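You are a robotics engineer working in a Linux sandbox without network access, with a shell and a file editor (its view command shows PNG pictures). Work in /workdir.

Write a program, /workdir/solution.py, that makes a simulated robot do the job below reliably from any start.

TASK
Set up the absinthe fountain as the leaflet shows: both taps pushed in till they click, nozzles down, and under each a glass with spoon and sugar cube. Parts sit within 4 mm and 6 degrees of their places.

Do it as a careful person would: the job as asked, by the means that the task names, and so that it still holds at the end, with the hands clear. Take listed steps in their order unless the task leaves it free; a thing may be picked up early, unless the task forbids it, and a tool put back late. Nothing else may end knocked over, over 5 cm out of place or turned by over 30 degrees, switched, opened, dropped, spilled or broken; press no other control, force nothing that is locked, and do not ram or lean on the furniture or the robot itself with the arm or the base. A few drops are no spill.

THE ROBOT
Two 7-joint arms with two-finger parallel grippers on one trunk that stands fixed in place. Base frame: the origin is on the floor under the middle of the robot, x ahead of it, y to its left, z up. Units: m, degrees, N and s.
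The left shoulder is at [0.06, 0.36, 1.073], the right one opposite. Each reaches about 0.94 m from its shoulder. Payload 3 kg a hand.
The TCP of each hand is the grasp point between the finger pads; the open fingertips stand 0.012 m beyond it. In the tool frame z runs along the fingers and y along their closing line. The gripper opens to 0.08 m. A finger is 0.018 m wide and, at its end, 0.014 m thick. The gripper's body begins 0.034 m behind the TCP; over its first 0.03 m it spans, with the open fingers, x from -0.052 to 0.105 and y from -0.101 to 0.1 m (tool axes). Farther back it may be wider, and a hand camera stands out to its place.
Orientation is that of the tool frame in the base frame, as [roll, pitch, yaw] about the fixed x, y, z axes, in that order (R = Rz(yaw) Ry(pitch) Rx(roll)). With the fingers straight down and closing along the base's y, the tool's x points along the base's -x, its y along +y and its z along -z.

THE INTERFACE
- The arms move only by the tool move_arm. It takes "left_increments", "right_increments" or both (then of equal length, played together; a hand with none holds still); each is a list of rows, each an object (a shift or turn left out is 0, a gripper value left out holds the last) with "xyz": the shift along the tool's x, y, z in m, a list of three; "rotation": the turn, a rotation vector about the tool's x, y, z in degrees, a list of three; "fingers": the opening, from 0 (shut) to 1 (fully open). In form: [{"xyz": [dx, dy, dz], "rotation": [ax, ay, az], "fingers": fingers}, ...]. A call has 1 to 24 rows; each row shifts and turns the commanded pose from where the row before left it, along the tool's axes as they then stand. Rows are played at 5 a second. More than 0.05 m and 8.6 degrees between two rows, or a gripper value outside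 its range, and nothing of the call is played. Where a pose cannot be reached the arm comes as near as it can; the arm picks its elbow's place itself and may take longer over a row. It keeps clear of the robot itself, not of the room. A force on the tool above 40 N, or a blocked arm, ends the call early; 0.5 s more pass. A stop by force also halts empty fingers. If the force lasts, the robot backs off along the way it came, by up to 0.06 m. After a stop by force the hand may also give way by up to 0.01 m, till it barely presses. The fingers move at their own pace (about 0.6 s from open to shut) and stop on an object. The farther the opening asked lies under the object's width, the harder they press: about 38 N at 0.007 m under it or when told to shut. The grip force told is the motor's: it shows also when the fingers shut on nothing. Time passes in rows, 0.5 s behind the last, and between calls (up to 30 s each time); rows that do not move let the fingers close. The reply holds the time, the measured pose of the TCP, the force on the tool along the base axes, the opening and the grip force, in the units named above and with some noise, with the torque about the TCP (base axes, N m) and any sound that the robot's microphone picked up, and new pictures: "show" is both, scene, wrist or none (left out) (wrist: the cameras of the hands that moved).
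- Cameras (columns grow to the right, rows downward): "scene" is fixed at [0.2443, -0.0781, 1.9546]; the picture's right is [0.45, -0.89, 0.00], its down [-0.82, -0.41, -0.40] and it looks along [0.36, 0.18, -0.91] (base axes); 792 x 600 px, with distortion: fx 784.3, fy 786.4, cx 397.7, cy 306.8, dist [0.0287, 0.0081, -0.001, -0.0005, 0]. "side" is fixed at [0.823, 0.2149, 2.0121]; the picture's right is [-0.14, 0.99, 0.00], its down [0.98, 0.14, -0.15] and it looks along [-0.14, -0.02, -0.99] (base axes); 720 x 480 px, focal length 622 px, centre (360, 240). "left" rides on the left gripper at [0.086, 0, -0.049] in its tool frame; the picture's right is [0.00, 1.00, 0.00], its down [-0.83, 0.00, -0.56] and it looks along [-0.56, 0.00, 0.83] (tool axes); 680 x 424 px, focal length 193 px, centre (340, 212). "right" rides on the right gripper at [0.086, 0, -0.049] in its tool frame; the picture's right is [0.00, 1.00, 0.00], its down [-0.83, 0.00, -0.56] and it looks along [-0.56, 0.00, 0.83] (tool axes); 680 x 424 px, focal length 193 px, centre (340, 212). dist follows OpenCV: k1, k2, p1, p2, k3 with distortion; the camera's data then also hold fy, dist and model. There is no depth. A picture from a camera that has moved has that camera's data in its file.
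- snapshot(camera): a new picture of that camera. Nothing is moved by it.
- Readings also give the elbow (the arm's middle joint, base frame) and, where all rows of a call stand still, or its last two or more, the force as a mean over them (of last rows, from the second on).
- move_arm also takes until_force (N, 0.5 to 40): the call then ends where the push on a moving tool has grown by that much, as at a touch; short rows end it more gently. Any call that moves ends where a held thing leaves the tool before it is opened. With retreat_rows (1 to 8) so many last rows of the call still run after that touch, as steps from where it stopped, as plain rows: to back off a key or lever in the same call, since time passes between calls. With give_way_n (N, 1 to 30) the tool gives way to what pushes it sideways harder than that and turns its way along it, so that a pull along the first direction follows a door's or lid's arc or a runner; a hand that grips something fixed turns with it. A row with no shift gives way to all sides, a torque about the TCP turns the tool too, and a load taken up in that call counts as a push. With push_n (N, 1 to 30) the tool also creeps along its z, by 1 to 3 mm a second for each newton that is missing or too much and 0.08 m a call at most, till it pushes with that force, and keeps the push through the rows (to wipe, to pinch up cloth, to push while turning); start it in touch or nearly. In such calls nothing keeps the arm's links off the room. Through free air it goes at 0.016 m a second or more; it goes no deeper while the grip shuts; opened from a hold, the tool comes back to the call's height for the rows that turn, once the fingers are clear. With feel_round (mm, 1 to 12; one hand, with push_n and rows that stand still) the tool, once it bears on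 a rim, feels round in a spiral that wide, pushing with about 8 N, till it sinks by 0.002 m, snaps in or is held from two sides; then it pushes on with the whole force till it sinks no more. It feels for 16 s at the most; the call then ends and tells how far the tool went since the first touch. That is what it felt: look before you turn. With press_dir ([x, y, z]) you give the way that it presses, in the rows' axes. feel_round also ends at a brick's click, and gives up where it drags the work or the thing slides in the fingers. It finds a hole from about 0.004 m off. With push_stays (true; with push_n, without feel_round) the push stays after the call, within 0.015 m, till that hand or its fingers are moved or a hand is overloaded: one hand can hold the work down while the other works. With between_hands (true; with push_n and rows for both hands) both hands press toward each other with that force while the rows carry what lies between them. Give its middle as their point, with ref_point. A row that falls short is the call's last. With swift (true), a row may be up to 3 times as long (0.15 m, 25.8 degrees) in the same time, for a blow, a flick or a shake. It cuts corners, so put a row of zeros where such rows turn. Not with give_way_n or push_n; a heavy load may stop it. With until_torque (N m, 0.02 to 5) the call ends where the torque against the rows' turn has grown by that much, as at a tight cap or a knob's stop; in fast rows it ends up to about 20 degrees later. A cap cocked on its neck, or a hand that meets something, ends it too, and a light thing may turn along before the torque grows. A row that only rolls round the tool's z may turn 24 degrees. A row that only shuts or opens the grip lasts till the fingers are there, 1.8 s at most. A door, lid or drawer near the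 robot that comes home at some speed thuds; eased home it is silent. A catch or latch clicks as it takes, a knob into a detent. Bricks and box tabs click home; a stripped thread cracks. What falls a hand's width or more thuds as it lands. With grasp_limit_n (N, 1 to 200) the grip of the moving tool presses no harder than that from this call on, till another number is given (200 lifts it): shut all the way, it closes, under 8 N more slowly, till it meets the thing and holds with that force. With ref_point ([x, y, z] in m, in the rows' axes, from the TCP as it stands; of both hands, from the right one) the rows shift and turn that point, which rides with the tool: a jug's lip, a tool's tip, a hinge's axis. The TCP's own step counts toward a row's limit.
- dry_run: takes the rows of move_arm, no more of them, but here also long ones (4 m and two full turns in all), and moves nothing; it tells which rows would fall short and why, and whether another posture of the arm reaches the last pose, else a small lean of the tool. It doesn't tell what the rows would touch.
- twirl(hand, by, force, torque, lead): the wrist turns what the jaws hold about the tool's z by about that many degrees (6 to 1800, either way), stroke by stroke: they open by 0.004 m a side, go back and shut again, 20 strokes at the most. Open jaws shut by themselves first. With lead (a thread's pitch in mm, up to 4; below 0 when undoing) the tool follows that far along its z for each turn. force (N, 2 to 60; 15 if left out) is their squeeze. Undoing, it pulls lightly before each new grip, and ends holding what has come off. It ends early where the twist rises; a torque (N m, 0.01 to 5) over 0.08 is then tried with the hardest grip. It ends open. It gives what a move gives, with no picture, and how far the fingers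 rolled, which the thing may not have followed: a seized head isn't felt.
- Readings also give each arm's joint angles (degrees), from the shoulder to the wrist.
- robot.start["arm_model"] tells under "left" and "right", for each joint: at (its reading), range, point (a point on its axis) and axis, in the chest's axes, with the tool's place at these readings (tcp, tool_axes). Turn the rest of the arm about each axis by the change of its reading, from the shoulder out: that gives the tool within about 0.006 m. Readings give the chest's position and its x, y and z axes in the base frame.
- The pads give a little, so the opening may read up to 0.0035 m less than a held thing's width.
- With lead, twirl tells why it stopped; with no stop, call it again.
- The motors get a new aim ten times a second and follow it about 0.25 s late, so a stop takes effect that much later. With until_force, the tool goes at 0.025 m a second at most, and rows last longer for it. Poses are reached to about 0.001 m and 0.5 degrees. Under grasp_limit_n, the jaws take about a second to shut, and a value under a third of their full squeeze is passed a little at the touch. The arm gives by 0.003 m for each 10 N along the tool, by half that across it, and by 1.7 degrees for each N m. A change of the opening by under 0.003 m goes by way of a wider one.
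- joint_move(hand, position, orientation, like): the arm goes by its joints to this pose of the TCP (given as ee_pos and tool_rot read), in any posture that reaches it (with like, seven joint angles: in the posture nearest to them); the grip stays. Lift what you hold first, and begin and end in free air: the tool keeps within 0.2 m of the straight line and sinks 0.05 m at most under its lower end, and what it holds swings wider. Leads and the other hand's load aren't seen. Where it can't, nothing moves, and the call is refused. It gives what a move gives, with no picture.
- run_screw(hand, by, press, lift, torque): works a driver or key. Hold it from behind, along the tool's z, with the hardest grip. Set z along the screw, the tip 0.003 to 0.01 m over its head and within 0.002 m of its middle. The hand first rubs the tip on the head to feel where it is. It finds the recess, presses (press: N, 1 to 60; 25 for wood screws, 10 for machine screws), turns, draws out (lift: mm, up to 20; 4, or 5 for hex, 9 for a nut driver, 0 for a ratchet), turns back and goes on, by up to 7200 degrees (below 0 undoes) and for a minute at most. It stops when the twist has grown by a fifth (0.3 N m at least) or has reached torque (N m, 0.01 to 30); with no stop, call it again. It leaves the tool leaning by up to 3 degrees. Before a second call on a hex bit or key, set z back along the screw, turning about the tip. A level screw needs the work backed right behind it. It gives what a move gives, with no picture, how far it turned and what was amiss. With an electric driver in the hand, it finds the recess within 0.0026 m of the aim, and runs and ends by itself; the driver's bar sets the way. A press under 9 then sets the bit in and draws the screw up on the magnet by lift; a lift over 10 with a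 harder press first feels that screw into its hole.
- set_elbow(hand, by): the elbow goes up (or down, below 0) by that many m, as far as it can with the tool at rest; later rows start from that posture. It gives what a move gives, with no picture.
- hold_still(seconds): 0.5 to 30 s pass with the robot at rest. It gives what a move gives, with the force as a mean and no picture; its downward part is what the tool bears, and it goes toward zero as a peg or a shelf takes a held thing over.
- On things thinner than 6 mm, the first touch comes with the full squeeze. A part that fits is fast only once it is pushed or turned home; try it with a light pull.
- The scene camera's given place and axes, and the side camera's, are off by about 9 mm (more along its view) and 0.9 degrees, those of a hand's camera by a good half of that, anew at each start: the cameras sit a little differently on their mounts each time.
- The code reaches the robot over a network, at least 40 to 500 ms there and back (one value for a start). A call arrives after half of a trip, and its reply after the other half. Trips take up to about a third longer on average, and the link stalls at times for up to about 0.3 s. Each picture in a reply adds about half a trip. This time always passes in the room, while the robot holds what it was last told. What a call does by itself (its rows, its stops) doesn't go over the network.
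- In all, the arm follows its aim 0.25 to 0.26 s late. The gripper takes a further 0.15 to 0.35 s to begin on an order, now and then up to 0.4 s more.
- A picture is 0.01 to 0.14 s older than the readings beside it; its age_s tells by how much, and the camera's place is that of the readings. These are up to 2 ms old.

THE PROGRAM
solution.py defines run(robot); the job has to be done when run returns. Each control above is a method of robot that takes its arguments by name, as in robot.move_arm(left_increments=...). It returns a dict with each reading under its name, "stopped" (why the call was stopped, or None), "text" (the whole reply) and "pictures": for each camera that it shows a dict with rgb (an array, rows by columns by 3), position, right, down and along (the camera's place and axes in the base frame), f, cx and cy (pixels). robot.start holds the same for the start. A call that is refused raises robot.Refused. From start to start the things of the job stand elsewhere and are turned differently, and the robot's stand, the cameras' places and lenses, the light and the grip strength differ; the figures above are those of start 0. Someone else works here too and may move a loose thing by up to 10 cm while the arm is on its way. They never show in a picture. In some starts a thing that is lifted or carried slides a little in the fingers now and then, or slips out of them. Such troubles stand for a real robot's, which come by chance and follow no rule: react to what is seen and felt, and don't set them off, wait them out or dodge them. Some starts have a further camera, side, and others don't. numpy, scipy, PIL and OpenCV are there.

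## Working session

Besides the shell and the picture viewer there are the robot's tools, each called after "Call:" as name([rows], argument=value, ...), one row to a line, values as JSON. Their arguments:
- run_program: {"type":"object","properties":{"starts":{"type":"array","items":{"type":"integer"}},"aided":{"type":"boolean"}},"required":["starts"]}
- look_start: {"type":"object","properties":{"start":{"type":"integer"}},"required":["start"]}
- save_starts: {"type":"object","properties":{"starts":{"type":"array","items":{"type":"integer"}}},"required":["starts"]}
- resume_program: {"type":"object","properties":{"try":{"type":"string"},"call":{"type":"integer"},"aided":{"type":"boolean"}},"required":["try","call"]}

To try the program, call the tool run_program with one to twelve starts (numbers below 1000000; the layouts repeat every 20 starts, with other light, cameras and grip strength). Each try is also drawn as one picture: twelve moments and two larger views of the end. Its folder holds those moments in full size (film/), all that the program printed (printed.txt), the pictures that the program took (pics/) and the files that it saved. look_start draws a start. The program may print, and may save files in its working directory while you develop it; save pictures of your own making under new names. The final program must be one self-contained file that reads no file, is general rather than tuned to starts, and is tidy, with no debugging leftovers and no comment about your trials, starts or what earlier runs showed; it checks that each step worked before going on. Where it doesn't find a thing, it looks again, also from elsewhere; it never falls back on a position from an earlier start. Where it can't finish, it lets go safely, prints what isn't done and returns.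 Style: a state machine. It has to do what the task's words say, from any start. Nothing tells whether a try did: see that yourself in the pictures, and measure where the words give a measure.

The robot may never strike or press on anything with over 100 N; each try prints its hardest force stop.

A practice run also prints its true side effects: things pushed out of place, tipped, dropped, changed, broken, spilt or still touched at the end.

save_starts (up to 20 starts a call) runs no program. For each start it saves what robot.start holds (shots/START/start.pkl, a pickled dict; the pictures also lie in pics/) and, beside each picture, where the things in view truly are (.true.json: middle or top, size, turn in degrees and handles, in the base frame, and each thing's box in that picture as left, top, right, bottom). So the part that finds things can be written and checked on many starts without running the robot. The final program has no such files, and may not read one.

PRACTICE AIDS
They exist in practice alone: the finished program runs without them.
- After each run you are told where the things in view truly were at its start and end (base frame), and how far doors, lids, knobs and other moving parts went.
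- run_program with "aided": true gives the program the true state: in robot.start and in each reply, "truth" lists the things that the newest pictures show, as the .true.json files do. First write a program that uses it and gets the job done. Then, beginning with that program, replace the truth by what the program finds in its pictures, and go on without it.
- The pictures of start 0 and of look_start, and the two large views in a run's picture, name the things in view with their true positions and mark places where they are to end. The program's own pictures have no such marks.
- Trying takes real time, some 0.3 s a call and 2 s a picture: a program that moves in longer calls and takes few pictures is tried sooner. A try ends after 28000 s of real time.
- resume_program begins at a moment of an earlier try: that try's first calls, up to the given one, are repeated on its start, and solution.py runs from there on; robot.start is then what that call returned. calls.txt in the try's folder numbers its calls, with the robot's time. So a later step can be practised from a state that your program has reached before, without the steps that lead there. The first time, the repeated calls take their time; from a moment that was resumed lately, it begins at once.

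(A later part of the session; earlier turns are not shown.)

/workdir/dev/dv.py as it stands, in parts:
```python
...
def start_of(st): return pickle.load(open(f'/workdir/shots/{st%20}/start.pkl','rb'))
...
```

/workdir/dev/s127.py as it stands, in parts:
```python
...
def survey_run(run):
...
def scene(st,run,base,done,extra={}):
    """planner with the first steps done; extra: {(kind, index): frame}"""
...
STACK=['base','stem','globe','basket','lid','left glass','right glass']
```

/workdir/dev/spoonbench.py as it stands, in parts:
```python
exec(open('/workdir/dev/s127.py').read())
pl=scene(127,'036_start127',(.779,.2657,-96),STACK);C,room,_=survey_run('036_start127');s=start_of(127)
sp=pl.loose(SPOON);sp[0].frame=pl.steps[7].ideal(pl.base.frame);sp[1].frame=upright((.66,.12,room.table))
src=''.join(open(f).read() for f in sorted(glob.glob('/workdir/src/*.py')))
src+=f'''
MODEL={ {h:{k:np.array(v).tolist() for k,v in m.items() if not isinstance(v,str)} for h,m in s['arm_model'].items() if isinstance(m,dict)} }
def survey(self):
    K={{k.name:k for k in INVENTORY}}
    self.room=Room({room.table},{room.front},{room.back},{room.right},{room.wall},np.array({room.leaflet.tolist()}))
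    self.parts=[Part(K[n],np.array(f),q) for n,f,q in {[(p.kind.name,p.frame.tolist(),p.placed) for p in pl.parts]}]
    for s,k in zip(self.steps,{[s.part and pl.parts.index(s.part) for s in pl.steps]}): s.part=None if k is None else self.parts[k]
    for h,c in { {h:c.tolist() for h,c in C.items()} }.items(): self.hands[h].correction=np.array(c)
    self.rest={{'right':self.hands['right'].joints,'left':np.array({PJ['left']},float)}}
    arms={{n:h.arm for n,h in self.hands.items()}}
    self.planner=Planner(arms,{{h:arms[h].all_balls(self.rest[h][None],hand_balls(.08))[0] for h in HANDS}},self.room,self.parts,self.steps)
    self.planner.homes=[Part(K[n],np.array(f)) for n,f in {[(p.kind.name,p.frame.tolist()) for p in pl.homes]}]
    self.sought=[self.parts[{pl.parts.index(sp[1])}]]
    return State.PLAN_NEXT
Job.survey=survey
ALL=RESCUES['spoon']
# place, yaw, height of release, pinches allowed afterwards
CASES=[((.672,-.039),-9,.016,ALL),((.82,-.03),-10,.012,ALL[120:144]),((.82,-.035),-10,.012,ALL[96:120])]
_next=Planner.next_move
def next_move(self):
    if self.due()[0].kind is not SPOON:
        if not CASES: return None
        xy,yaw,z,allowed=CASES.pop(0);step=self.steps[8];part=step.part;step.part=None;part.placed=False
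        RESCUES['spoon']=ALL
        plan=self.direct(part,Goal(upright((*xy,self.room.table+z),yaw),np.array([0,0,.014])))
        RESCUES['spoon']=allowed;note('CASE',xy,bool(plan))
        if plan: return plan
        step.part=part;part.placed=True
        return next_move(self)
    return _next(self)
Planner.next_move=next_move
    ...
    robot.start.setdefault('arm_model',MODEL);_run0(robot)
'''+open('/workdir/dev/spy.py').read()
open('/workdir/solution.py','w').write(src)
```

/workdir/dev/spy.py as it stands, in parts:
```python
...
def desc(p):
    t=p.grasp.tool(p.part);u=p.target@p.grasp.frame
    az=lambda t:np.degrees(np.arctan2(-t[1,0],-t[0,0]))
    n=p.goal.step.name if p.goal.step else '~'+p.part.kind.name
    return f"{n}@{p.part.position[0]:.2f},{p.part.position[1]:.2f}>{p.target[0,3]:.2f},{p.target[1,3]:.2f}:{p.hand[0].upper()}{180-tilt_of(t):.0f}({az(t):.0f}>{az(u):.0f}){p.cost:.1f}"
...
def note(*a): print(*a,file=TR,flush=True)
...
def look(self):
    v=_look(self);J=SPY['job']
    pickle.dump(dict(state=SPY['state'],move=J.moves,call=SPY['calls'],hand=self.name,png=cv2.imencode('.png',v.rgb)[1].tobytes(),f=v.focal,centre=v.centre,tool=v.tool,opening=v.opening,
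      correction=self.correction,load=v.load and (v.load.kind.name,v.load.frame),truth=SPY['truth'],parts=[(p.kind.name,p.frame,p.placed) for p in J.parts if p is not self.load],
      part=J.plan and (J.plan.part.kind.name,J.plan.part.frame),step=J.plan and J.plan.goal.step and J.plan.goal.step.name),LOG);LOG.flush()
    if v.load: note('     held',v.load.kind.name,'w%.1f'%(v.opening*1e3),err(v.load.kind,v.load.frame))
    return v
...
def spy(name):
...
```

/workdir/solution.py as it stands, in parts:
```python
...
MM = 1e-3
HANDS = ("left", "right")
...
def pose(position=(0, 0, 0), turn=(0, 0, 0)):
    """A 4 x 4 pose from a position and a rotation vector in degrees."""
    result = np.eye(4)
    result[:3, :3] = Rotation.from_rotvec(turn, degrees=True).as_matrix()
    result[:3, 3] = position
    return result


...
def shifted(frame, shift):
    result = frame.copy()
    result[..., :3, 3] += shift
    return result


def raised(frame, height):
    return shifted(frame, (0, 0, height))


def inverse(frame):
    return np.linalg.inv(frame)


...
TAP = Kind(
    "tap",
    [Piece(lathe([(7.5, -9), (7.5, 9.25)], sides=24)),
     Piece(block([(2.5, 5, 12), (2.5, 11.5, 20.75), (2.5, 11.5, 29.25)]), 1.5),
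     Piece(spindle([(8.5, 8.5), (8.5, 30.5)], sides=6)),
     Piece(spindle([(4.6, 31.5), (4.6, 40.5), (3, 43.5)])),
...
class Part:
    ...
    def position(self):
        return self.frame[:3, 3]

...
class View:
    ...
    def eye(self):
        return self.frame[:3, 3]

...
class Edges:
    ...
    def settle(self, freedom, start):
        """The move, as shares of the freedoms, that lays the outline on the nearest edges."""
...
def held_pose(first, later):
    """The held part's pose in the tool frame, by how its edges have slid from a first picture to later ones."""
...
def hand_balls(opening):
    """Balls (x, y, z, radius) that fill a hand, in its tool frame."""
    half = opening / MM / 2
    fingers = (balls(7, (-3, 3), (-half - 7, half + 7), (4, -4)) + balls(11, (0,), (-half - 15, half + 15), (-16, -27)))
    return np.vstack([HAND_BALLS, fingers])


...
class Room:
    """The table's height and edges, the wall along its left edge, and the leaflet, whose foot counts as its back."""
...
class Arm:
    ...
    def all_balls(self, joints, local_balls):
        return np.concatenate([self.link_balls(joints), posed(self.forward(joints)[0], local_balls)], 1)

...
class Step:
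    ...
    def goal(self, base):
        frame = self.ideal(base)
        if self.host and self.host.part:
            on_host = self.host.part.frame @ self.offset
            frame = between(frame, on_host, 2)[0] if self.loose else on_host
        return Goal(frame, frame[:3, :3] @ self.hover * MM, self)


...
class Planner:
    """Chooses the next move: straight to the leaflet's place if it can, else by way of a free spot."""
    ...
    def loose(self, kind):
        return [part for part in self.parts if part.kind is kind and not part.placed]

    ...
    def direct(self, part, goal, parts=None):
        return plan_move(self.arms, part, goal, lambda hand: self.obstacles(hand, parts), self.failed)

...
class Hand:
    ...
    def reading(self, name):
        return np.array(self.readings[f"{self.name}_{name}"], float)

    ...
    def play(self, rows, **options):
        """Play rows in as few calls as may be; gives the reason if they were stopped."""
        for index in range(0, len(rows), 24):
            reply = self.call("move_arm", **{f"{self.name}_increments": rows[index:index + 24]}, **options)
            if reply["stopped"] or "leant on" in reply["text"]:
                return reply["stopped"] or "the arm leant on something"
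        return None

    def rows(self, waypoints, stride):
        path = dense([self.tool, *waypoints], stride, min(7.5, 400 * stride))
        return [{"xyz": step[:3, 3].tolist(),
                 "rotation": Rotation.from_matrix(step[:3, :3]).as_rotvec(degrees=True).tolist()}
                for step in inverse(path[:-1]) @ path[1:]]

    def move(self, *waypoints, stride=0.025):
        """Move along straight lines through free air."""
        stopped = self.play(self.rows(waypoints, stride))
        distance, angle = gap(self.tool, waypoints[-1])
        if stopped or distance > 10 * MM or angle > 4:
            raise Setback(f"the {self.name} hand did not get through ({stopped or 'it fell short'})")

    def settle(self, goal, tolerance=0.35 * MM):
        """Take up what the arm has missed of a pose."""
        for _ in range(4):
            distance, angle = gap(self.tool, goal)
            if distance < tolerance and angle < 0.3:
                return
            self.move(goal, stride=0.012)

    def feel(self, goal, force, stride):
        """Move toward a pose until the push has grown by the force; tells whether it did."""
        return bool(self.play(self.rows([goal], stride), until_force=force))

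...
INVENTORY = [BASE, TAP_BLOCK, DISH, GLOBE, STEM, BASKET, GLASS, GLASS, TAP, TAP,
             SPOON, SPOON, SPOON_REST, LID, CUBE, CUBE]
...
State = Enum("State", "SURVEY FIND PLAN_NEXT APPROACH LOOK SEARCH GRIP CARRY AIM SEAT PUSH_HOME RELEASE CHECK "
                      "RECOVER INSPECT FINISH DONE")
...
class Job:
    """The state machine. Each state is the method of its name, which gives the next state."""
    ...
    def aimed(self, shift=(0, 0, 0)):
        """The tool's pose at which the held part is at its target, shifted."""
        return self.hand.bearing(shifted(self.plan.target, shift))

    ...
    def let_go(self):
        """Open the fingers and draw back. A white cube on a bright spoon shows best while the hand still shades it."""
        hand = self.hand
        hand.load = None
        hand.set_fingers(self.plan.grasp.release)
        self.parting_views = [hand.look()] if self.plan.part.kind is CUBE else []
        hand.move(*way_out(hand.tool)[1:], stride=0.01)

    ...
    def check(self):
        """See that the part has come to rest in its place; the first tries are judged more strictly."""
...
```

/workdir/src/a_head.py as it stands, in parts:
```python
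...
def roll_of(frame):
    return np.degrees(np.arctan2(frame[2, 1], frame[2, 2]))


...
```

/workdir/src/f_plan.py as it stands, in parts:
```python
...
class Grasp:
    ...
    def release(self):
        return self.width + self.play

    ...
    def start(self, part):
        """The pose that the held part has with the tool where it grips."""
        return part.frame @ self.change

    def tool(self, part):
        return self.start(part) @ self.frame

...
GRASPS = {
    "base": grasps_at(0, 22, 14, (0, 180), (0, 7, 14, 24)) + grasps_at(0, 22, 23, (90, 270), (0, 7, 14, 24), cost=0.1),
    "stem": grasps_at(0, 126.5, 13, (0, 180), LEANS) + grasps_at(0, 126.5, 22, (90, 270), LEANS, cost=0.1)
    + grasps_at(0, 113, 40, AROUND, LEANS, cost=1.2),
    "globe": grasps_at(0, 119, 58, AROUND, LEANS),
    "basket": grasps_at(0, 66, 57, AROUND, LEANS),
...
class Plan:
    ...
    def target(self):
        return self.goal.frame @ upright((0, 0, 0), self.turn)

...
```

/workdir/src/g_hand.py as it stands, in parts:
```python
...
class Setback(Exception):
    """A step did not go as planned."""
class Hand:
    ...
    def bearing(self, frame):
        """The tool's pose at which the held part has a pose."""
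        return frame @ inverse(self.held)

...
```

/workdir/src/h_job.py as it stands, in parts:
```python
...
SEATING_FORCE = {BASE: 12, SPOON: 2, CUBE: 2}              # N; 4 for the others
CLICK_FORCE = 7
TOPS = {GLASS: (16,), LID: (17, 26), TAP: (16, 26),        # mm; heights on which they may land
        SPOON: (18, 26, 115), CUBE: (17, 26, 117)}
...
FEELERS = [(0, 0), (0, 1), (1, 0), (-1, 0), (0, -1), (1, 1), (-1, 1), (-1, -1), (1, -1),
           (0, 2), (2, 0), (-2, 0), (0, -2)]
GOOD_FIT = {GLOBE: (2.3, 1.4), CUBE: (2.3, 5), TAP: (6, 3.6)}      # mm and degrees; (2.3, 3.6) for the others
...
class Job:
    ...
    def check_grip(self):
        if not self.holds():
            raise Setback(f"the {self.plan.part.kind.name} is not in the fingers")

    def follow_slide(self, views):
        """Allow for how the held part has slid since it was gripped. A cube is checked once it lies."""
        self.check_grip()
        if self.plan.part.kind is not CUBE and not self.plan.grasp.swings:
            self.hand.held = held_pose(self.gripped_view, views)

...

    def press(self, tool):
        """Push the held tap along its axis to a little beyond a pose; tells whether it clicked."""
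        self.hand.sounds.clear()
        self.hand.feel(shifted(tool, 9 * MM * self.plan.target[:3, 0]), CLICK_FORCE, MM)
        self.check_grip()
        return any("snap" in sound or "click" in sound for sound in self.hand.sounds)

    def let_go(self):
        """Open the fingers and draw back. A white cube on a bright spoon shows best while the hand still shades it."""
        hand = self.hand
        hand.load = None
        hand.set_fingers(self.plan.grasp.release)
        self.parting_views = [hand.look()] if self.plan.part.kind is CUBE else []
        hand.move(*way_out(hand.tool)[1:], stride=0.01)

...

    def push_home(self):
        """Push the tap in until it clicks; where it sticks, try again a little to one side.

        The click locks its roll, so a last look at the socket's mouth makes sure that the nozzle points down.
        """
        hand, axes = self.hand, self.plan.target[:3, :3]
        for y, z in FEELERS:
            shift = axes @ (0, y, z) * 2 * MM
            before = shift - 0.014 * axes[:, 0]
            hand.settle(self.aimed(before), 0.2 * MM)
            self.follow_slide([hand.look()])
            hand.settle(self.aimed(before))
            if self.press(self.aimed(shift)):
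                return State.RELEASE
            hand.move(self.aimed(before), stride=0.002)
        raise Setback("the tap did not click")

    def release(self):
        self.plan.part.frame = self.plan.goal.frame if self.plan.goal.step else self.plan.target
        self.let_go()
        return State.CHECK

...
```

```bash
cd /workdir; cp solution.py dev/solution_042.py; cat > dev/tapbench.py <<'EOF'
exec(open('/workdir/dev/s127.py').read())
run='042_start132'
pl=scene(132,run,(.7927,.2832,-96),STACK+['left spoon','right spoon','left cube','right cube']);C,room,_=survey_run(run);s=start_of(132)
src=''.join(open(f).read() for f in sorted(glob.glob('/workdir/src/*.py')))
taps=sorted(pl.loose(TAP),key=lambda p:p.position[1])
src+=f'''
MODEL={ {h:{k:np.array(v).tolist() for k,v in m.items() if not isinstance(v,str)} for h,m in s['arm_model'].items() if isinstance(m,dict)} }
def survey(self):
    K={{k.name:k for k in INVENTORY}}
    self.room=Room({room.table},{room.front},{room.back},{room.right},{room.wall},np.array({room.leaflet.tolist()}))
    self.parts=[Part(K[n],np.array(f),q) for n,f,q in {[(p.kind.name,p.frame.tolist(),p.placed) for p in pl.parts]}]
    for s,k in zip(self.steps,{[s.part and pl.parts.index(s.part) for s in pl.steps]}): s.part=None if k is None else self.parts[k]
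    for h,c in { {h:c.tolist() for h,c in C.items()} }.items(): self.hands[h].correction=np.array(c)
    self.rest={{'right':self.hands['right'].joints,'left':np.array({PJ['left']},float)}}
    arms={{n:h.arm for n,h in self.hands.items()}}
    self.planner=Planner(arms,{{h:arms[h].all_balls(self.rest[h][None],hand_balls(.08))[0] for h in HANDS}},self.room,self.parts,self.steps)
    self.planner.homes=[Part(K[n],np.array(f)) for n,f in {[(p.kind.name,p.frame.tolist()) for p in pl.homes]}]
    part=self.parts[{pl.parts.index(taps[0])}];hand=self.hands['left']
    self.plan=self.planner.direct(part,self.steps[-1].goal(self.planner.base.frame))
    self.plan.hand='left';self.plan.grasp=GRASPS['tap'][6]
    self.plan.origin,self.plan.lifted=part.frame,raised(part.frame,.03);self.trail=[part.frame,self.plan.lifted,*self.plan.route]
    hand.load=part;hand.held=inverse(hand.tool)@self.plan.target@pose((-.014,0,0))
    self.gripped_view=hand.look()
    return experiment(self)
Job.survey=survey
def tell(self,label,v=None):
    h=self.hand;d=inverse(self.plan.target)@h.tool@self.H0;rv=lambda d:Rotation.from_matrix(d[:3,:3]).as_rotvec(degrees=True)
    e=inverse(self.H0)@held_pose(self.gripped_view,[v]) if v else np.eye(4)
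    note(label,SPY['calls'],d[:3,3]*1e3,rv(d),'F',h.reading('force')@self.plan.target[:3,:3],'w%.1f'%(h.width*1e3),'slid',e[:3,3]*1e3,rv(e))
{open('/workdir/dev/tapexp.py').read()}
_run0=run
def run(robot):
    robot.start.setdefault('arm_model',MODEL);_run0(robot)
'''+open('/workdir/dev/spy.py').read()
open('/workdir/solution.py','w').write(src)
p=pl.direct(taps[0],pl.steps[-1].goal(pl.base.frame));print(desc(p),GRASPS['tap'].index(p.grasp),p.target-p.goal.frame)
EOF
cat > dev/tapexp.py <<'EOF'
def experiment(self):
    hand,axes=self.hand,self.plan.target[:3,:3];self.H0=hand.held
    for y,z in ((0,0),(0,2),(-2,0),(2,0),(0,-2)):
        shift=axes@(0,y,z)*MM;before=shift-.014*axes[:,0];note('TRY',y,z)
        hand.settle(self.aimed(before),.2*MM);tell(self,' before')
        for x in (-9,-4):
            r=hand.feel(self.aimed(shift+x*MM*axes[:,0]),4,MM);tell(self,f' at {x} {r}',hand.look())
            if r: break
        hand.move(self.aimed(before),stride=.002);tell(self,' out',hand.look())
    shift=axes@(0,0,2)*MM;hand.settle(self.aimed(shift-.014*axes[:,0]),.2*MM)
    for k in range(12):
        step=hand.rows([shifted(hand.tool,2*MM*axes[:,0])],MM)
        r=hand.play(step,until_force=7);tell(self,f' step {k} {bool(r)}',hand.look())
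        if hand.sounds or abs(hand.reading('force')@axes[:,0])>7: break
    self.release();self.check();hand.load=None
    return State.DONE
EOF
python dev/tapbench.py && python -c "
import ast;ast.parse(open('/workdir/solution.py').read())"; sed -n 136,186p src/f_plan.py
```

```text
rtap:L24(4>84)2.6 6 [[0. 0. 0. 0.]
 [0. 0. 0. 0.]
 [0. 0. 0. 0.]
 [0. 0. 0. 0.]]
    return GRASPS[name] + (RESCUES.get(name, []) if part.toppled else [])


@dataclass
class Goal:
    """Where a part is to go, and the shift from there at which it hovers clear before going in.

    It may end turned by any multiple of the period; without one, of its own.
    """
    frame: np.ndarray
    hover: np.ndarray
    step: object = None
    period: int = 0


@dataclass
class Plan:
    hand: str
    part: Part
    grasp: Grasp
    goal: Goal
    turn: float
    route: list
    posture: np.ndarray
    cost: float

    def __post_init__(self):
        self.origin, self.lifted = self.grasp.start(self.part), self.grasp.lifted(self.part)

    @property
    def target(self):
        return self.goal.frame @ upright((0, 0, 0), self.turn)

    @property
    def makeshift(self):
        return self.grasp not in GRASPS[self.part.kind.name]


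LOOK_HEIGHT = 0.06      # of the tool over its grasp, for the look before gripping


def first_lift(kind):
    """How far a part goes straight up before it may go sideways, and how high over the table it is carried."""
    return {BASE: 0.008, TAP: 0.03}.get(kind, 0.024)


def way_in(tools):
    """Tool poses by which an open hand comes down on a part."""
    return [raised(tools, height) for height in (LOOK_HEIGHT, 0.02, 0)]
```

Call:
resume_program(try="042_start132", call=523)

```text
start 132: the program ran to its end; ended at 1237 s after 89 calls; force stops 0; side effects: none; picture: runs/043_start132/film.png
truly, at the start (base frame, m): fountain base middle [0.792, 0.253, 0.76], turned -88.0 degrees; fountain stem middle [0.676, 0.589, 0.812], turned 17.0 degrees; fountain globe middle [0.647, 0.405, 0.807], turned 9.0 degrees; ice basket middle [0.556, 0.559, 0.778], turned -53.0 degrees; fountain lid middle [0.805, 0.501, 0.761], turned 2.0 degrees; absinthe glass middle [0.816, 0.038, 0.789], turned -117.0 degrees; absinthe spoon middle [0.644, 0.011, 0.758], turned -171.0 degrees; sugar cube middle [0.551, 0.166, 0.748], turned -115.0 degrees; absinthe glass middle [0.898, -0.147, 0.789], turned -70.0 degrees; absinthe spoon middle [0.654, -0.054, 0.758], turned -171.0 degrees; sugar cube middle [0.661, 0.076, 0.748], turned 105.0 degrees; fountain tap middle [0.64, 0.266, 0.776], turned -85.0 degrees; fountain tap middle [0.648, 0.167, 0.776], turned -85.0 degrees; sugar dish middle [0.66, -0.135, 0.744], turned 0.0 degrees; spoon rest middle [0.66, -0.02, 0.748], turned -81.0 degrees; tap block middle [0.645, 0.217, 0.753], turned -85.0 degrees
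truly, at the end (base frame, m): fountain base middle [0.793, 0.283, 0.76], turned -96.0 degrees; fountain stem middle [0.793, 0.283, 0.828], turned 84.0 degrees; fountain globe middle [0.793, 0.283, 0.948], turned 84.0 degrees; ice basket middle [0.794, 0.284, 0.989], turned -66.0 degrees; fountain lid middle [0.794, 0.285, 1.041], turned -3.0 degrees; absinthe glass middle [0.804, 0.377, 0.805], turned -123.0 degrees; absinthe spoon middle [0.755, 0.19, 0.856], turned 174.0 degrees; sugar cube middle [0.803, 0.379, 0.865], turned 173.0 degrees; absinthe glass middle [0.783, 0.187, 0.805], turned -61.0 degrees; absinthe spoon middle [0.776, 0.382, 0.856], turned 174.0 degrees; sugar cube middle [0.783, 0.187, 0.865], turned 174.0 degrees; fountain tap middle [0.64, 0.267, 0.776], turned -86.0 degrees; fountain tap middle [0.785, 0.204, 0.939], turned -6.0 degrees; tap block middle [0.645, 0.217, 0.753], turned -86.0 degrees; spoon rest middle [0.66, -0.02, 0.748], turned -81.0 degrees
Not done: left tap.
```

```bash
cd /workdir; cp dev/solution_042.py solution.py; grep -v "held tap" runs/043_start132/trace.txt
```

```text
   survey 0
TRY 0 0
 before 1 [-14.   -0.    0.1] [ 0. -0. -0.] F [-0.2  0.1 -1.2] w15.7 slid [0. 0. 0.] [0. 0. 0.]
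 at -9 False 3 [-8.4  0.3  0.1] [ 0.  -0.1 -0. ] F [-0.2 -0.4 -0.3] w15.7 slid [-0. -0. -0.] [ 0. -0. -0.]
 at -4 False 5 [-5.7 -0.4  1.6] [ 0.  -0.1 -0. ] F [-2.6  0.6  2.5] w15.7 slid [-0. -0. -0.] [ 0. -0. -0.]
 out 7 [-11.6   0.1  -1.8] [ 0. -0. -0.] F [ 0.5 -0.2 -0.7] w15.7 slid [-0. -0. -0.] [ 0. -0. -0.]
TRY 0 2
 before 11 [-13.9   0.3   1.7] [-0.  0. -0.] F [-0.2 -0.5 -1.4] w15.7 slid [0. 0. 0.] [0. 0. 0.]
 at -9 False 13 [-9.2 -0.2  2.3] [-0.  0. -0.] F [-0.3 -0.7 -2.4] w15.7 slid [-0. -0. -0.] [ 0. -0. -0.]
 at -4 False 15 [-4.5 -0.7  1.5] [-0.  0. -0.] F [-0.2  0.9 -0.9] w15.7 slid [-0. -0. -0.] [ 0. -0. -0.]
 out 17 [-13.5  -0.1   2.7] [-0.  0. -0.] F [ 0.5 -0.3 -1. ] w15.7 slid [-0. -0. -0.] [ 0. -0. -0.]
TRY -2 0
 before 21 [-14.1  -1.5   0.1] [-0.  0. -0.] F [ 0.8 -0.2  0.4] w15.6 slid [0. 0. 0.] [0. 0. 0.]
 at -9 False 23 [-9.5 -2.9  0.4] [ 0.  -0.1 -0. ] F [-1.9  1.   0.8] w15.6 slid [-0.4 -0.  -0.6] [ 4.8 -0.  -0. ]
     stop 24 row 5 (left hand): asked; th [] [-0.4 -1.9  2.2]
 at -4 True 25 [-8.1 -2.8  0.9] [ 0.  -0.1 -0. ] F [-2.   1.1  2.3] w15.6 slid [-0.4 -0.  -0.6] [ 4.8 -0.  -0. ]
 out 27 [-12.7  -1.7  -1.4] [-0.  0. -0.] F [ 0.4  0.  -0.5] w15.6 slid [-0.2 -0.  -0.5] [ 5.2 -0.  -0. ]
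TRY 2 0
 before 31 [-14.1   1.7   0.4] [-0.  0. -0.] F [-0.5  0.7 -0.8] w15.6 slid [0. 0. 0.] [0. 0. 0.]
 at -9 False 33 [-9.8  1.8 -0.3] [-0.  0. -0.] F [-1.2  0.3  1. ] w15.6 slid [-1.  -0.  -0.6] [ 4.8  0.3 -0. ]
 at -4 False 35 [-4.7  1.8  0.8] [ 0.   0.  -0.1] F [-2.9 -0.1 -0.5] w15.6 slid [-0.7 -0.  -0.6] [ 4.8 -0.8 -0. ]
 out 37 [-13.    2.   -1.2] [-0.  0. -0.] F [-0.3 -1.  -0.3] w15.6 slid [-0.6 -0.  -0.6] [ 5.2  0.2 -0. ]
TRY 0 -2
 before 41 [-14.4   0.6  -1.8] [ 0.1 -0.1  0. ] F [-0.5  0.7 -0.3] w15.6 slid [0. 0. 0.] [0. 0. 0.]
 at -9 False 43 [-8.7  0.  -2. ] [-0.3  0.3  0.1] F [-1.9 -0.1 -0.3] w15.6 slid [-0.4 -0.  -0.6] [ 5.2  0.8 -0. ]
 at -4 False 45 [-4.9 -0.3 -1.4] [ 0.1 -0.1 -0.6] F [-3.3  0.1  0.1] w15.6 slid [-0.1 -0.  -0.6] [ 5.6  0.3 -0. ]
 out 47 [-12.5  -0.   -3.4] [ 0.1 -0.1  0. ] F [0.  0.6 0.5] w15.6 slid [-0.1 -0.  -0.6] [5.2 0.3 0. ]
 step 0 False 53 [-13.4  -0.4   2.8] [-0.3  0.2  0.1] F [ 0.3 -0.1 -0.6] w15.6 slid [-0.2 -0.  -0.5] [ 5.2  1.3 -0. ]
 step 1 False 55 [-10.8  -1.    2.1] [-0.3  0.2  0.1] F [ 0.9 -0.3 -0.6] w15.6 slid [-0.1 -0.  -0.6] [ 5.6  1.5 -0. ]
 step 2 False 57 [-8.9 -0.1  2.8] [-0.3  0.2  0.1] F [-0.   0.4 -1.1] w15.6 slid [-0.1 -0.  -0.7] [ 5.6  1.3 -0. ]
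 step 3 False 59 [-7.3 -0.5  2.2] [-0.3  0.3  0.1] F [-0.   0.3 -1.4] w15.6 slid [-1.4 -0.  -0.5] [ 5.2  3.  -0. ]
 step 4 False 61 [-5.8 -0.4  2.1] [-0.3  0.2  0.1] F [ 0.4 -0.5 -1.4] w15.6 slid [-0.1 -0.  -0.7] [ 5.6  1.3 -0. ]
 step 5 False 63 [-3.8 -0.1  2. ] [-0.3  0.2  0.1] F [-0.   0.1 -0.8] w15.6 slid [-0.1 -0.  -0.7] [ 5.6  1.3 -0. ]
 step 6 False 65 [-1.5  0.1  2.4] [-0.3  0.3 -0. ] F [-0.5  0.2 -1.1] w15.6 slid [-0.1 -0.  -0.7] [ 5.6  1.3 -0. ]
 step 7 False 67 [ 0.7 -0.4  2.4] [-0.3  0.3  0.1] F [-1.2 -0.1  0. ] w15.6 slid [-0.1 -0.  -0.7] [ 5.6  1.3 -0. ]
 step 8 False 69 [ 2.4 -0.1  2.8] [-0.3  0.2  0.1] F [-1.7  0.9  0.9] w15.6 slid [-0.1 -0.  -0.7] [ 5.6  1.3 -0. ]
 step 9 False 71 [ 3.3 -0.5  3.3] [-0.3  0.2  0.1] F [-3.5  0.8  1.8] w15.6 slid [-0.7 -0.  -0.6] [ 5.6  3.  -0. ]
      72  ['heard: snap'] [-0.8 -3.9  3. ]
 step 10 False 73 [ 4.5 -0.2  4. ] [-0.3  0.6 -0. ] F [-4.2  0.7  2.5] w15.6 slid [-0.1 -0.  -0.7] [ 6.   1.3 -0. ]
     measure tap 2 m0.37 d [ 0.7 -0.5  0. ] 0.0 
     measure tap 5 m0.34 d [ 0.6 -0.5  0. ] 0.0 
cpu 5.523160221 calls 89 wall 1465.057264328003 MB 177 t 1236.7
```

```bash
cd /workdir; python - <<'EOF'
p='src/h_job.py';s=open(p).read()
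a=s.index('    def press(self, tool):');b=s.index('    def let_go(self):')
s=s[:a]+'''    def press(self, depth):
        """Push the held tap on along its axis, hardly harder than its catch needs; tells whether it clicked."""
        hand, axis = self.hand, self.plan.target[:3, 0]
        force = float(np.clip(CLICK_FORCE + hand.reading("force") @ axis, 1, CLICK_FORCE))
        hand.sounds.clear()
        hand.feel(shifted(hand.tool, depth * axis), force, MM)
        self.check_grip()
        return any("snap" in sound or "click" in sound for sound in hand.sounds)

    def point_nozzle_down(self):
        """Take back what the held tap has rolled in the fingers, by turning it about its own axis."""
        hand = self.hand
        self.follow_slide([hand.look()])
        tap = hand.tool @ hand.held
        if abs(roll_of(tap)) > 1.5:
            hand.move(hand.bearing(tap @ pose(turn=(-roll_of(tap), 0, 0))), stride=0.004)

'''+s[b:]
a=s.index('    def push_home(self):');b=s.index('    def release(self):')
s=s[:a]+'''    def push_home(self):
        """Push the tap in until it clicks; where it sticks, try again a little to one side.

        The click locks its roll, so a last look when it is nearly home makes sure that the nozzle points down.
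        """
        hand = self.hand
        for y, z in FEELERS:
            before = self.plan.target[:3, :3] @ (-14, 2 * y, 2 * z) * MM
            hand.settle(self.aimed(before), 0.2 * MM)
            self.follow_slide([hand.look()])
            hand.settle(self.aimed(before))
            if self.press(13 * MM):
                return State.RELEASE
            self.point_nozzle_down()
            if self.press(11 * MM):
                return State.RELEASE
            hand.move(self.aimed(before), stride=0.002)
        raise Setback("the tap did not click")

'''+s[b:]
open(p,'w').write(s)
EOF
cat > dev/tapexp.py <<'EOF'
_pn=Job.point_nozzle_down
def pn(self):
    self.H0=self.hand.held;tell(self,'  inside');_pn(self);self.H0=self.hand.held;tell(self,'  turned')
Job.point_nozzle_down=pn
_vf=Job.verify
def vf(self,part,frame,views,limit):
    r=_vf(self,part,frame,views,limit);note('  verify',part.kind.name,r,'roll %.1f'%roll_of(part.frame));return r
Job.verify=vf
Job.inspect=lambda self:State.FINISH
def experiment(self):
    return State.PUSH_HOME
EOF
python dev/tapbench.py | head -1
```

```text
rtap:L24(4>84)2.6 6 [[0. 0. 0. 0.]
```

Call:
resume_program(try="042_start132", call=523)

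```text
start 132: the program ran to its end; ended at 1229 s after 75 calls; force stops 0; side effects: none; picture: runs/044_start132/film.png
truly, at the start (base frame, m): fountain base middle [0.792, 0.253, 0.76], turned -88.0 degrees; fountain stem middle [0.676, 0.589, 0.812], turned 17.0 degrees; fountain globe middle [0.647, 0.405, 0.807], turned 9.0 degrees; ice basket middle [0.556, 0.559, 0.778], turned -53.0 degrees; fountain lid middle [0.805, 0.501, 0.761], turned 2.0 degrees; absinthe glass middle [0.816, 0.038, 0.789], turned -117.0 degrees; absinthe spoon middle [0.644, 0.011, 0.758], turned -171.0 degrees; sugar cube middle [0.551, 0.166, 0.748], turned -115.0 degrees; absinthe glass middle [0.898, -0.147, 0.789], turned -70.0 degrees; absinthe spoon middle [0.654, -0.054, 0.758], turned -171.0 degrees; sugar cube middle [0.661, 0.076, 0.748], turned 105.0 degrees; fountain tap middle [0.64, 0.266, 0.776], turned -85.0 degrees; fountain tap middle [0.648, 0.167, 0.776], turned -85.0 degrees; sugar dish middle [0.66, -0.135, 0.744], turned 0.0 degrees; spoon rest middle [0.66, -0.02, 0.748], turned -81.0 degrees; tap block middle [0.645, 0.217, 0.753], turned -85.0 degrees
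truly, at the end (base frame, m): fountain base middle [0.793, 0.283, 0.76], turned -96.0 degrees; fountain stem middle [0.793, 0.283, 0.828], turned 84.0 degrees; fountain globe middle [0.793, 0.282, 0.948], turned 84.0 degrees; ice basket middle [0.794, 0.283, 0.989], turned -66.0 degrees; fountain lid middle [0.794, 0.284, 1.041], turned -2.0 degrees; absinthe glass middle [0.804, 0.377, 0.805], turned -123.0 degrees; absinthe spoon middle [0.755, 0.19, 0.856], turned 174.0 degrees; sugar cube middle [0.803, 0.379, 0.865], turned 173.0 degrees; absinthe glass middle [0.783, 0.187, 0.805], turned -61.0 degrees; absinthe spoon middle [0.776, 0.382, 0.856], turned 174.0 degrees; sugar cube middle [0.783, 0.187, 0.865], turned 174.0 degrees; fountain tap middle [0.801, 0.361, 0.939], turned 174.0 degrees; fountain tap middle [0.785, 0.203, 0.939], turned -6.0 degrees; tap block middle [0.645, 0.217, 0.753], turned -86.0 degrees
The fountain is set up.
```

```bash
cd /workdir; grep -v "held tap" runs/044_start132/trace.txt | sed 's/ slid .*//'
```

```text
   survey 0
   push_home 1
     press False [-3.   0.2  3. ]
  inside 3 [-3.   0.2  3. ] [-0.1 -0.1 -0.1] F [-3.7 -0.2  4.6] w15.7
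      4  ['heard: snap'] [0.1 0.2 1.2]
  turned 4 [-0.5  0.4  0.8] [ 0. -0. -0.] F [ 0.2 -0.1  1.2] w15.7
     stop 5 row 10 (left hand): asked; t [] [ 0.1 -3.   0.8]
     press False [2.4 0.  2.3]
      7  ['heard: pop'] [ 0.   0.1 -1.2]
     slide 0.8 mm 1.2 deg 
     press False [-1.5 -0.2  0.8]
  inside 16 [-1.5 -0.2  0.8] [0.  0.  0.1] F [-0.1 -0.5 -0.6] w15.7
     slide 0.2 mm 0.3 deg 
  turned 17 [-1.3 -0.2  0.5] [ 0.  -0.3  0.1] F [-0.7  0.7 -0.7] w15.7
     stop 18 row 10 (left hand): asked; t ['heard: snap'] [-0.3 -2.5 -0.2]
     press True [ 2.8 -0.1  2.3]
     measure tap 2 m0.38 d [ 0.7 -0.5  0. ] 0.0 
  verify tap 0.141716899113206 roll -0.0
1 left tap@0.62,0.26>0.80,0.38:L24(5>-96)2.9 call 24 t1134 cpu1
     measure tap 2 m0.36 d [-0.3  0.4  0. ] 0.3 
     measure globe 3 m0.35 d [0.6 0.4 0. ] -0.1 
   push_home 53
     press False [-1.  -0.3 -0.1]
  inside 63 [-1.  -0.3 -0.1] [-0.3 -0.   0. ] F [-0.4 -0.4 -1.1] w15.8
  turned 64 [-1.2 -0.2 -0.2] [-0.3 -0.   0. ] F [-1.1  0.2 -0.5] w15.8
     stop 65 row 11 (left hand): asked; t ['heard: snap'] [0.2 3.3 1.4]
     press True [5.1 0.1 1.9]
     measure tap 2 m0.39 d [-0.  -0.7  0. ] 0.0 
  verify tap 0.12039852089025928 roll 0.0
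   inspect 71
   finish 71
cpu 4.532366903 calls 75 wall 219.17212319374084 MB 158 t 1229.2
```

```bash
cd /workdir; python - <<'EOF'
p='src/h_job.py';s=open(p).read()
a=s.index('    def press(self, depth):');b=s.index('    def let_go(self):')
s=s[:a]+'''    def press(self, tool):
        """Push the held tap along its axis to a little beyond a pose; tells whether it clicked."""
        self.hand.sounds.clear()
        self.hand.feel(shifted(tool, 9 * MM * self.plan.target[:3, 0]), CLICK_FORCE, MM)
        self.check_grip()
        return any("snap" in sound or "click" in sound for sound in self.hand.sounds)

    def nozzle_points_down(self):
        view = self.hand.look()
        return abs(roll_of(view.tool @ held_pose(self.gripped_view, [view]))) < GOOD_FIT[TAP][1]

'''+s[b:]
a=s.index('    def push_home(self):');b=s.index('    def release(self):')
s=s[:a]+'''    def push_home(self):
        """Push the tap in until it clicks; where it sticks, try again a little to one side.

        The catch also holds its roll, so a tap that has rolled in the fingers is eased out and pushed in anew.
        One that does not yield to a light pull is left in.
        """
        hand, axes = self.hand, self.plan.target[:3, :3]
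        for y, z in FEELERS:
            shift = axes @ (0, y, z) * 2 * MM
            before = shift - 0.014 * axes[:, 0]
            hand.settle(self.aimed(before), 0.2 * MM)
            self.follow_slide([hand.look()])
            hand.settle(self.aimed(before))
            if self.press(self.aimed(shift)) and self.nozzle_points_down():
                return State.RELEASE
            if hand.feel(self.aimed(before), PULL_FORCE, 2 * MM):
                self.check_grip()
                return State.RELEASE
        raise Setback("the tap did not click")

'''+s[b:]
s=s.replace("CLICK_FORCE = 7\n","CLICK_FORCE, PULL_FORCE = 7, 15                            # N on a tap at the most\n")
open(p,'w').write(s)
EOF
cat > dev/tapexp.py <<'EOF'
_nd=Job.nozzle_points_down;N=[0]
def nd(self):
    r=_nd(self);N[0]+=1;self.H0=self.hand.held;tell(self,f'  clicked down={r}')
    if N[0]==1:
        self.hand.sounds.clear()
        for k in range(8):
            self.hand.play(self.hand.rows([shifted(self.hand.tool,-2*MM*self.plan.target[:3,0])],MM));tell(self,f'   pull {k}')
            if self.hand.sounds: break
    return r and N[0] not in (1,2,4)
Job.nozzle_points_down=nd
_vf=Job.verify
def vf(self,part,frame,views,limit):
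    r=_vf(self,part,frame,views,limit);note('  verify',part.kind.name,r,'roll %.1f'%roll_of(part.frame));return r
Job.verify=vf
Job.inspect=lambda self:State.FINISH
def experiment(self):
    return State.PUSH_HOME
EOF
python dev/tapbench.py | head -1; cat src/*.py | diff dev/solution_042.py -
```

```text
rtap:L24(4>84)2.6 6 [[0. 0. 0. 0.]
1953c1953
< CLICK_FORCE = 7
---
> CLICK_FORCE, PULL_FORCE = 7, 15                            # N on a tap at the most
2132a2133,2136
>     def nozzle_points_down(self):
>         view = self.hand.look()
>         return abs(roll_of(view.tool @ held_pose(self.gripped_view, [view]))) < GOOD_FIT[TAP][1]
> 
2311c2315,2316
<         The click locks its roll, so a last look at the socket's mouth makes sure that the nozzle points down.
---
>         The catch also holds its roll, so a tap that has rolled in the fingers is eased out and pushed in anew.
>         One that does not yield to a light pull is left in.
2320c2325,2328
<             if self.press(self.aimed(shift)):
---
>             if self.press(self.aimed(shift)) and self.nozzle_points_down():
>                 return State.RELEASE
>             if hand.feel(self.aimed(before), PULL_FORCE, 2 * MM):
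>                 self.check_grip()
2322d2329
<             hand.move(self.aimed(before), stride=0.002)
```

Call:
resume_program(try="042_start132", call=523)

```text
start 132: the program ran to its end; ended at 1371 s after 155 calls; force stops 0; side effects: none; picture: runs/045_start132/film.png
truly, at the start (base frame, m): fountain base middle [0.792, 0.253, 0.76], turned -88.0 degrees; fountain stem middle [0.676, 0.589, 0.812], turned 17.0 degrees; fountain globe middle [0.647, 0.405, 0.807], turned 9.0 degrees; ice basket middle [0.556, 0.559, 0.778], turned -53.0 degrees; fountain lid middle [0.805, 0.501, 0.761], turned 2.0 degrees; absinthe glass middle [0.816, 0.038, 0.789], turned -117.0 degrees; absinthe spoon middle [0.644, 0.011, 0.758], turned -171.0 degrees; sugar cube middle [0.551, 0.166, 0.748], turned -115.0 degrees; absinthe glass middle [0.898, -0.147, 0.789], turned -70.0 degrees; absinthe spoon middle [0.654, -0.054, 0.758], turned -171.0 degrees; sugar cube middle [0.661, 0.076, 0.748], turned 105.0 degrees; fountain tap middle [0.64, 0.266, 0.776], turned -85.0 degrees; fountain tap middle [0.648, 0.167, 0.776], turned -85.0 degrees; sugar dish middle [0.66, -0.135, 0.744], turned 0.0 degrees; spoon rest middle [0.66, -0.02, 0.748], turned -81.0 degrees; tap block middle [0.645, 0.217, 0.753], turned -85.0 degrees
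truly, at the end (base frame, m): fountain base middle [0.793, 0.283, 0.76], turned -96.0 degrees; fountain stem middle [0.793, 0.283, 0.828], turned 84.0 degrees; fountain globe middle [0.793, 0.283, 0.948], turned 84.0 degrees; ice basket middle [0.793, 0.284, 0.989], turned -68.0 degrees; fountain lid middle [0.792, 0.284, 1.041], turned -2.0 degrees; absinthe glass middle [0.804, 0.377, 0.805], turned -123.0 degrees; absinthe spoon middle [0.755, 0.19, 0.856], turned 174.0 degrees; sugar cube middle [0.803, 0.379, 0.865], turned 173.0 degrees; absinthe glass middle [0.783, 0.187, 0.805], turned -61.0 degrees; absinthe spoon middle [0.776, 0.382, 0.856], turned 174.0 degrees; sugar cube middle [0.783, 0.187, 0.865], turned 174.0 degrees; fountain tap middle [0.801, 0.362, 0.939], turned 174.0 degrees; fountain tap middle [0.785, 0.204, 0.939], turned -6.0 degrees; tap block middle [0.645, 0.217, 0.753], turned -86.0 degrees
The fountain is set up.
```

```bash
cd /workdir; grep -v "held tap" runs/045_start132/trace.txt | sed 's/ slid .*//'
```

```text
   survey 0
   push_home 1
     stop 3 row 17 (left hand): asked; t [] [ 0.2  0.4 -1.9]
     press False [-1.7  0.2  1.7]
     stop 14 row 23 (left hand): asked; t ['heard: snap'] [-1.1 -2.8  1.8]
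     press True [ 4.9 -0.7  3.8]
  clicked down=True 15 [ 4.8 -0.6  3.4] [ 0.1  0.2 -0.1] F [-4.3  0.2  1.5] w15.7
   pull 0 16 [ 3.5 -0.4  2.7] [ 0.1  0.1 -0.1] F [-3.2  0.3  1.8] w15.7
   pull 1 17 [ 1.6 -0.5  1.9] [ 0.1 -0.2 -0.1] F [-0.5  0.6 -1. ] w15.7
   pull 2 18 [ 0.6 -0.6  1.8] [ 0.1 -0.3  0. ] F [ 0.4  1.3 -1.7] w15.7
   pull 3 19 [-1.4  0.   1.4] [ 0.1 -0.5 -0.1] F [ 2.5  0.2 -1.1] w15.7
   pull 4 20 [-3.  -0.6  1.5] [ 0.2 -0.6 -0. ] F [ 3.6  0.7 -2.6] w15.7
   pull 5 21 [-4.8 -0.7  0.6] [ 0.2 -0.6 -0. ] F [ 3.1  0.7 -1.3] w15.7
   pull 6 22 [-6.3 -0.9  0.7] [ 0.2 -0.6 -0. ] F [ 3.3  0.5 -1.8] w15.7
   pull 7 23 [-7.  -0.8  0.3] [ 0.2 -0.7 -0. ] F [ 4.7  0.6 -2.6] w15.7
      24  ['heard: pop'] [ 0.2 -0.9 -0.8]
     stop 34 row 20 (left hand): asked; t ['heard: snap'] [ 0.5 -1.9  1.6]
     press True [0.8 1.9 1.3]
  clicked down=True 35 [0.5 2.3 1.1] [-0.1  0.2 -0.2] F [-2.6 -0.3  2.3] w15.7
      37  ['heard: pop'] [-1.1 -0.4 -0.1]
     stop 46 row 15 (left hand): asked; t [] [-0.4 -2.4  0.4]
     press False [-4.5 -2.7  1.8]
     stop 57 row 14 (left hand): asked; t [] [-0.5 -2.1  2.1]
     press False [-5.7 -0.6  0.1]
      67  ['heard: snap'] [-0.6 -4.9  2.2]
     press True [6.3 2.2 3.8]
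  clicked down=True 68 [6.7 2.1 4. ] [ 0.1  0.6 -0.4] F [-4.2 -0.   2.8] w15.7
     measure tap 2 m0.38 d [-0.3 -0.8  0. ] 0.0 
  verify tap 0.14148504308399526 roll 0.3
1 left tap@0.62,0.26>0.80,0.38:L24(5>-96)2.9 call 74 t1215 cpu1
     measure tap 2 m0.38 d [-0.4  0.5  0. ] 0.3 
     measure globe 3 m0.34 d [0.4 0.1 0. ] -0.2 
   push_home 100
     stop 110 row 24 (left hand): asked; t ['heard: snap'] [-0.3  1.7  2.3]
     press True [ 4.3 -0.1  2.1]
  clicked down=True 111 [ 4.  -0.5  1.8] [-0.1  0.2  0.3] F [-2.6  0.5  2.3] w15.9
      112  ['heard: pop'] [-0.4 -0.5 -1. ]
     slide 2.2 mm 0.8 deg 
     press False [6.7 0.2 2.7]
     press False [5.9 2.3 1.4]
      144  ['heard: snap'] [0.9 4.8 1.7]
     press True [ 5.7 -1.8  2.2]
  clicked down=True 145 [ 6.  -2.   2.3] [-0.   0.3  0.3] F [-6.3  0.1  2. ] w15.9
     measure tap 2 m0.39 d [-1.   0.5  0. ] 0.0 
  verify tap 0.1765958568096359 roll -0.5
   inspect 151
   finish 151
cpu 6.011693172 calls 155 wall 532.3379538059235 MB 158 t 1370.5
```

```bash
cd /workdir; sed -i 's/self.hand.feel(shifted(tool, 9 \* MM \* self.plan.target\[:3, 0\]), CLICK_FORCE, MM)/self.hand.feel(shifted(tool, 11 * MM * self.plan.target[:3, 0]), CLICK_FORCE, 1.1 * MM)/' src/h_job.py; cat src/*.py > solution.py; diff dev/solution_042.py solution.py; python -c "import solution"; python -m pyflakes solution.py 2>/dev/null; awk 'length>120' solution.py | wc -l
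```

```text
1953c1953
< CLICK_FORCE = 7
---
> CLICK_FORCE, PULL_FORCE = 7, 15                            # N on a tap at the most
2129c2129
<         self.hand.feel(shifted(tool, 9 * MM * self.plan.target[:3, 0]), CLICK_FORCE, MM)
---
>         self.hand.feel(shifted(tool, 11 * MM * self.plan.target[:3, 0]), CLICK_FORCE, 1.1 * MM)
2132a2133,2136
>     def nozzle_points_down(self):
>         view = self.hand.look()
>         return abs(roll_of(view.tool @ held_pose(self.gripped_view, [view]))) < GOOD_FIT[TAP][1]
> 
2311c2315,2316
<         The click locks its roll, so a last look at the socket's mouth makes sure that the nozzle points down.
---
>         The catch also holds its roll, so a tap that has rolled in the fingers is eased out and pushed in anew.
>         One that does not yield to a light pull is left in.
2320c2325,2328
<             if self.press(self.aimed(shift)):
---
>             if self.press(self.aimed(shift)) and self.nozzle_points_down():
>                 return State.RELEASE
>             if hand.feel(self.aimed(before), PULL_FORCE, 2 * MM):
>                 self.check_grip()
2322d2329
<             hand.move(self.aimed(before), stride=0.002)
0
```

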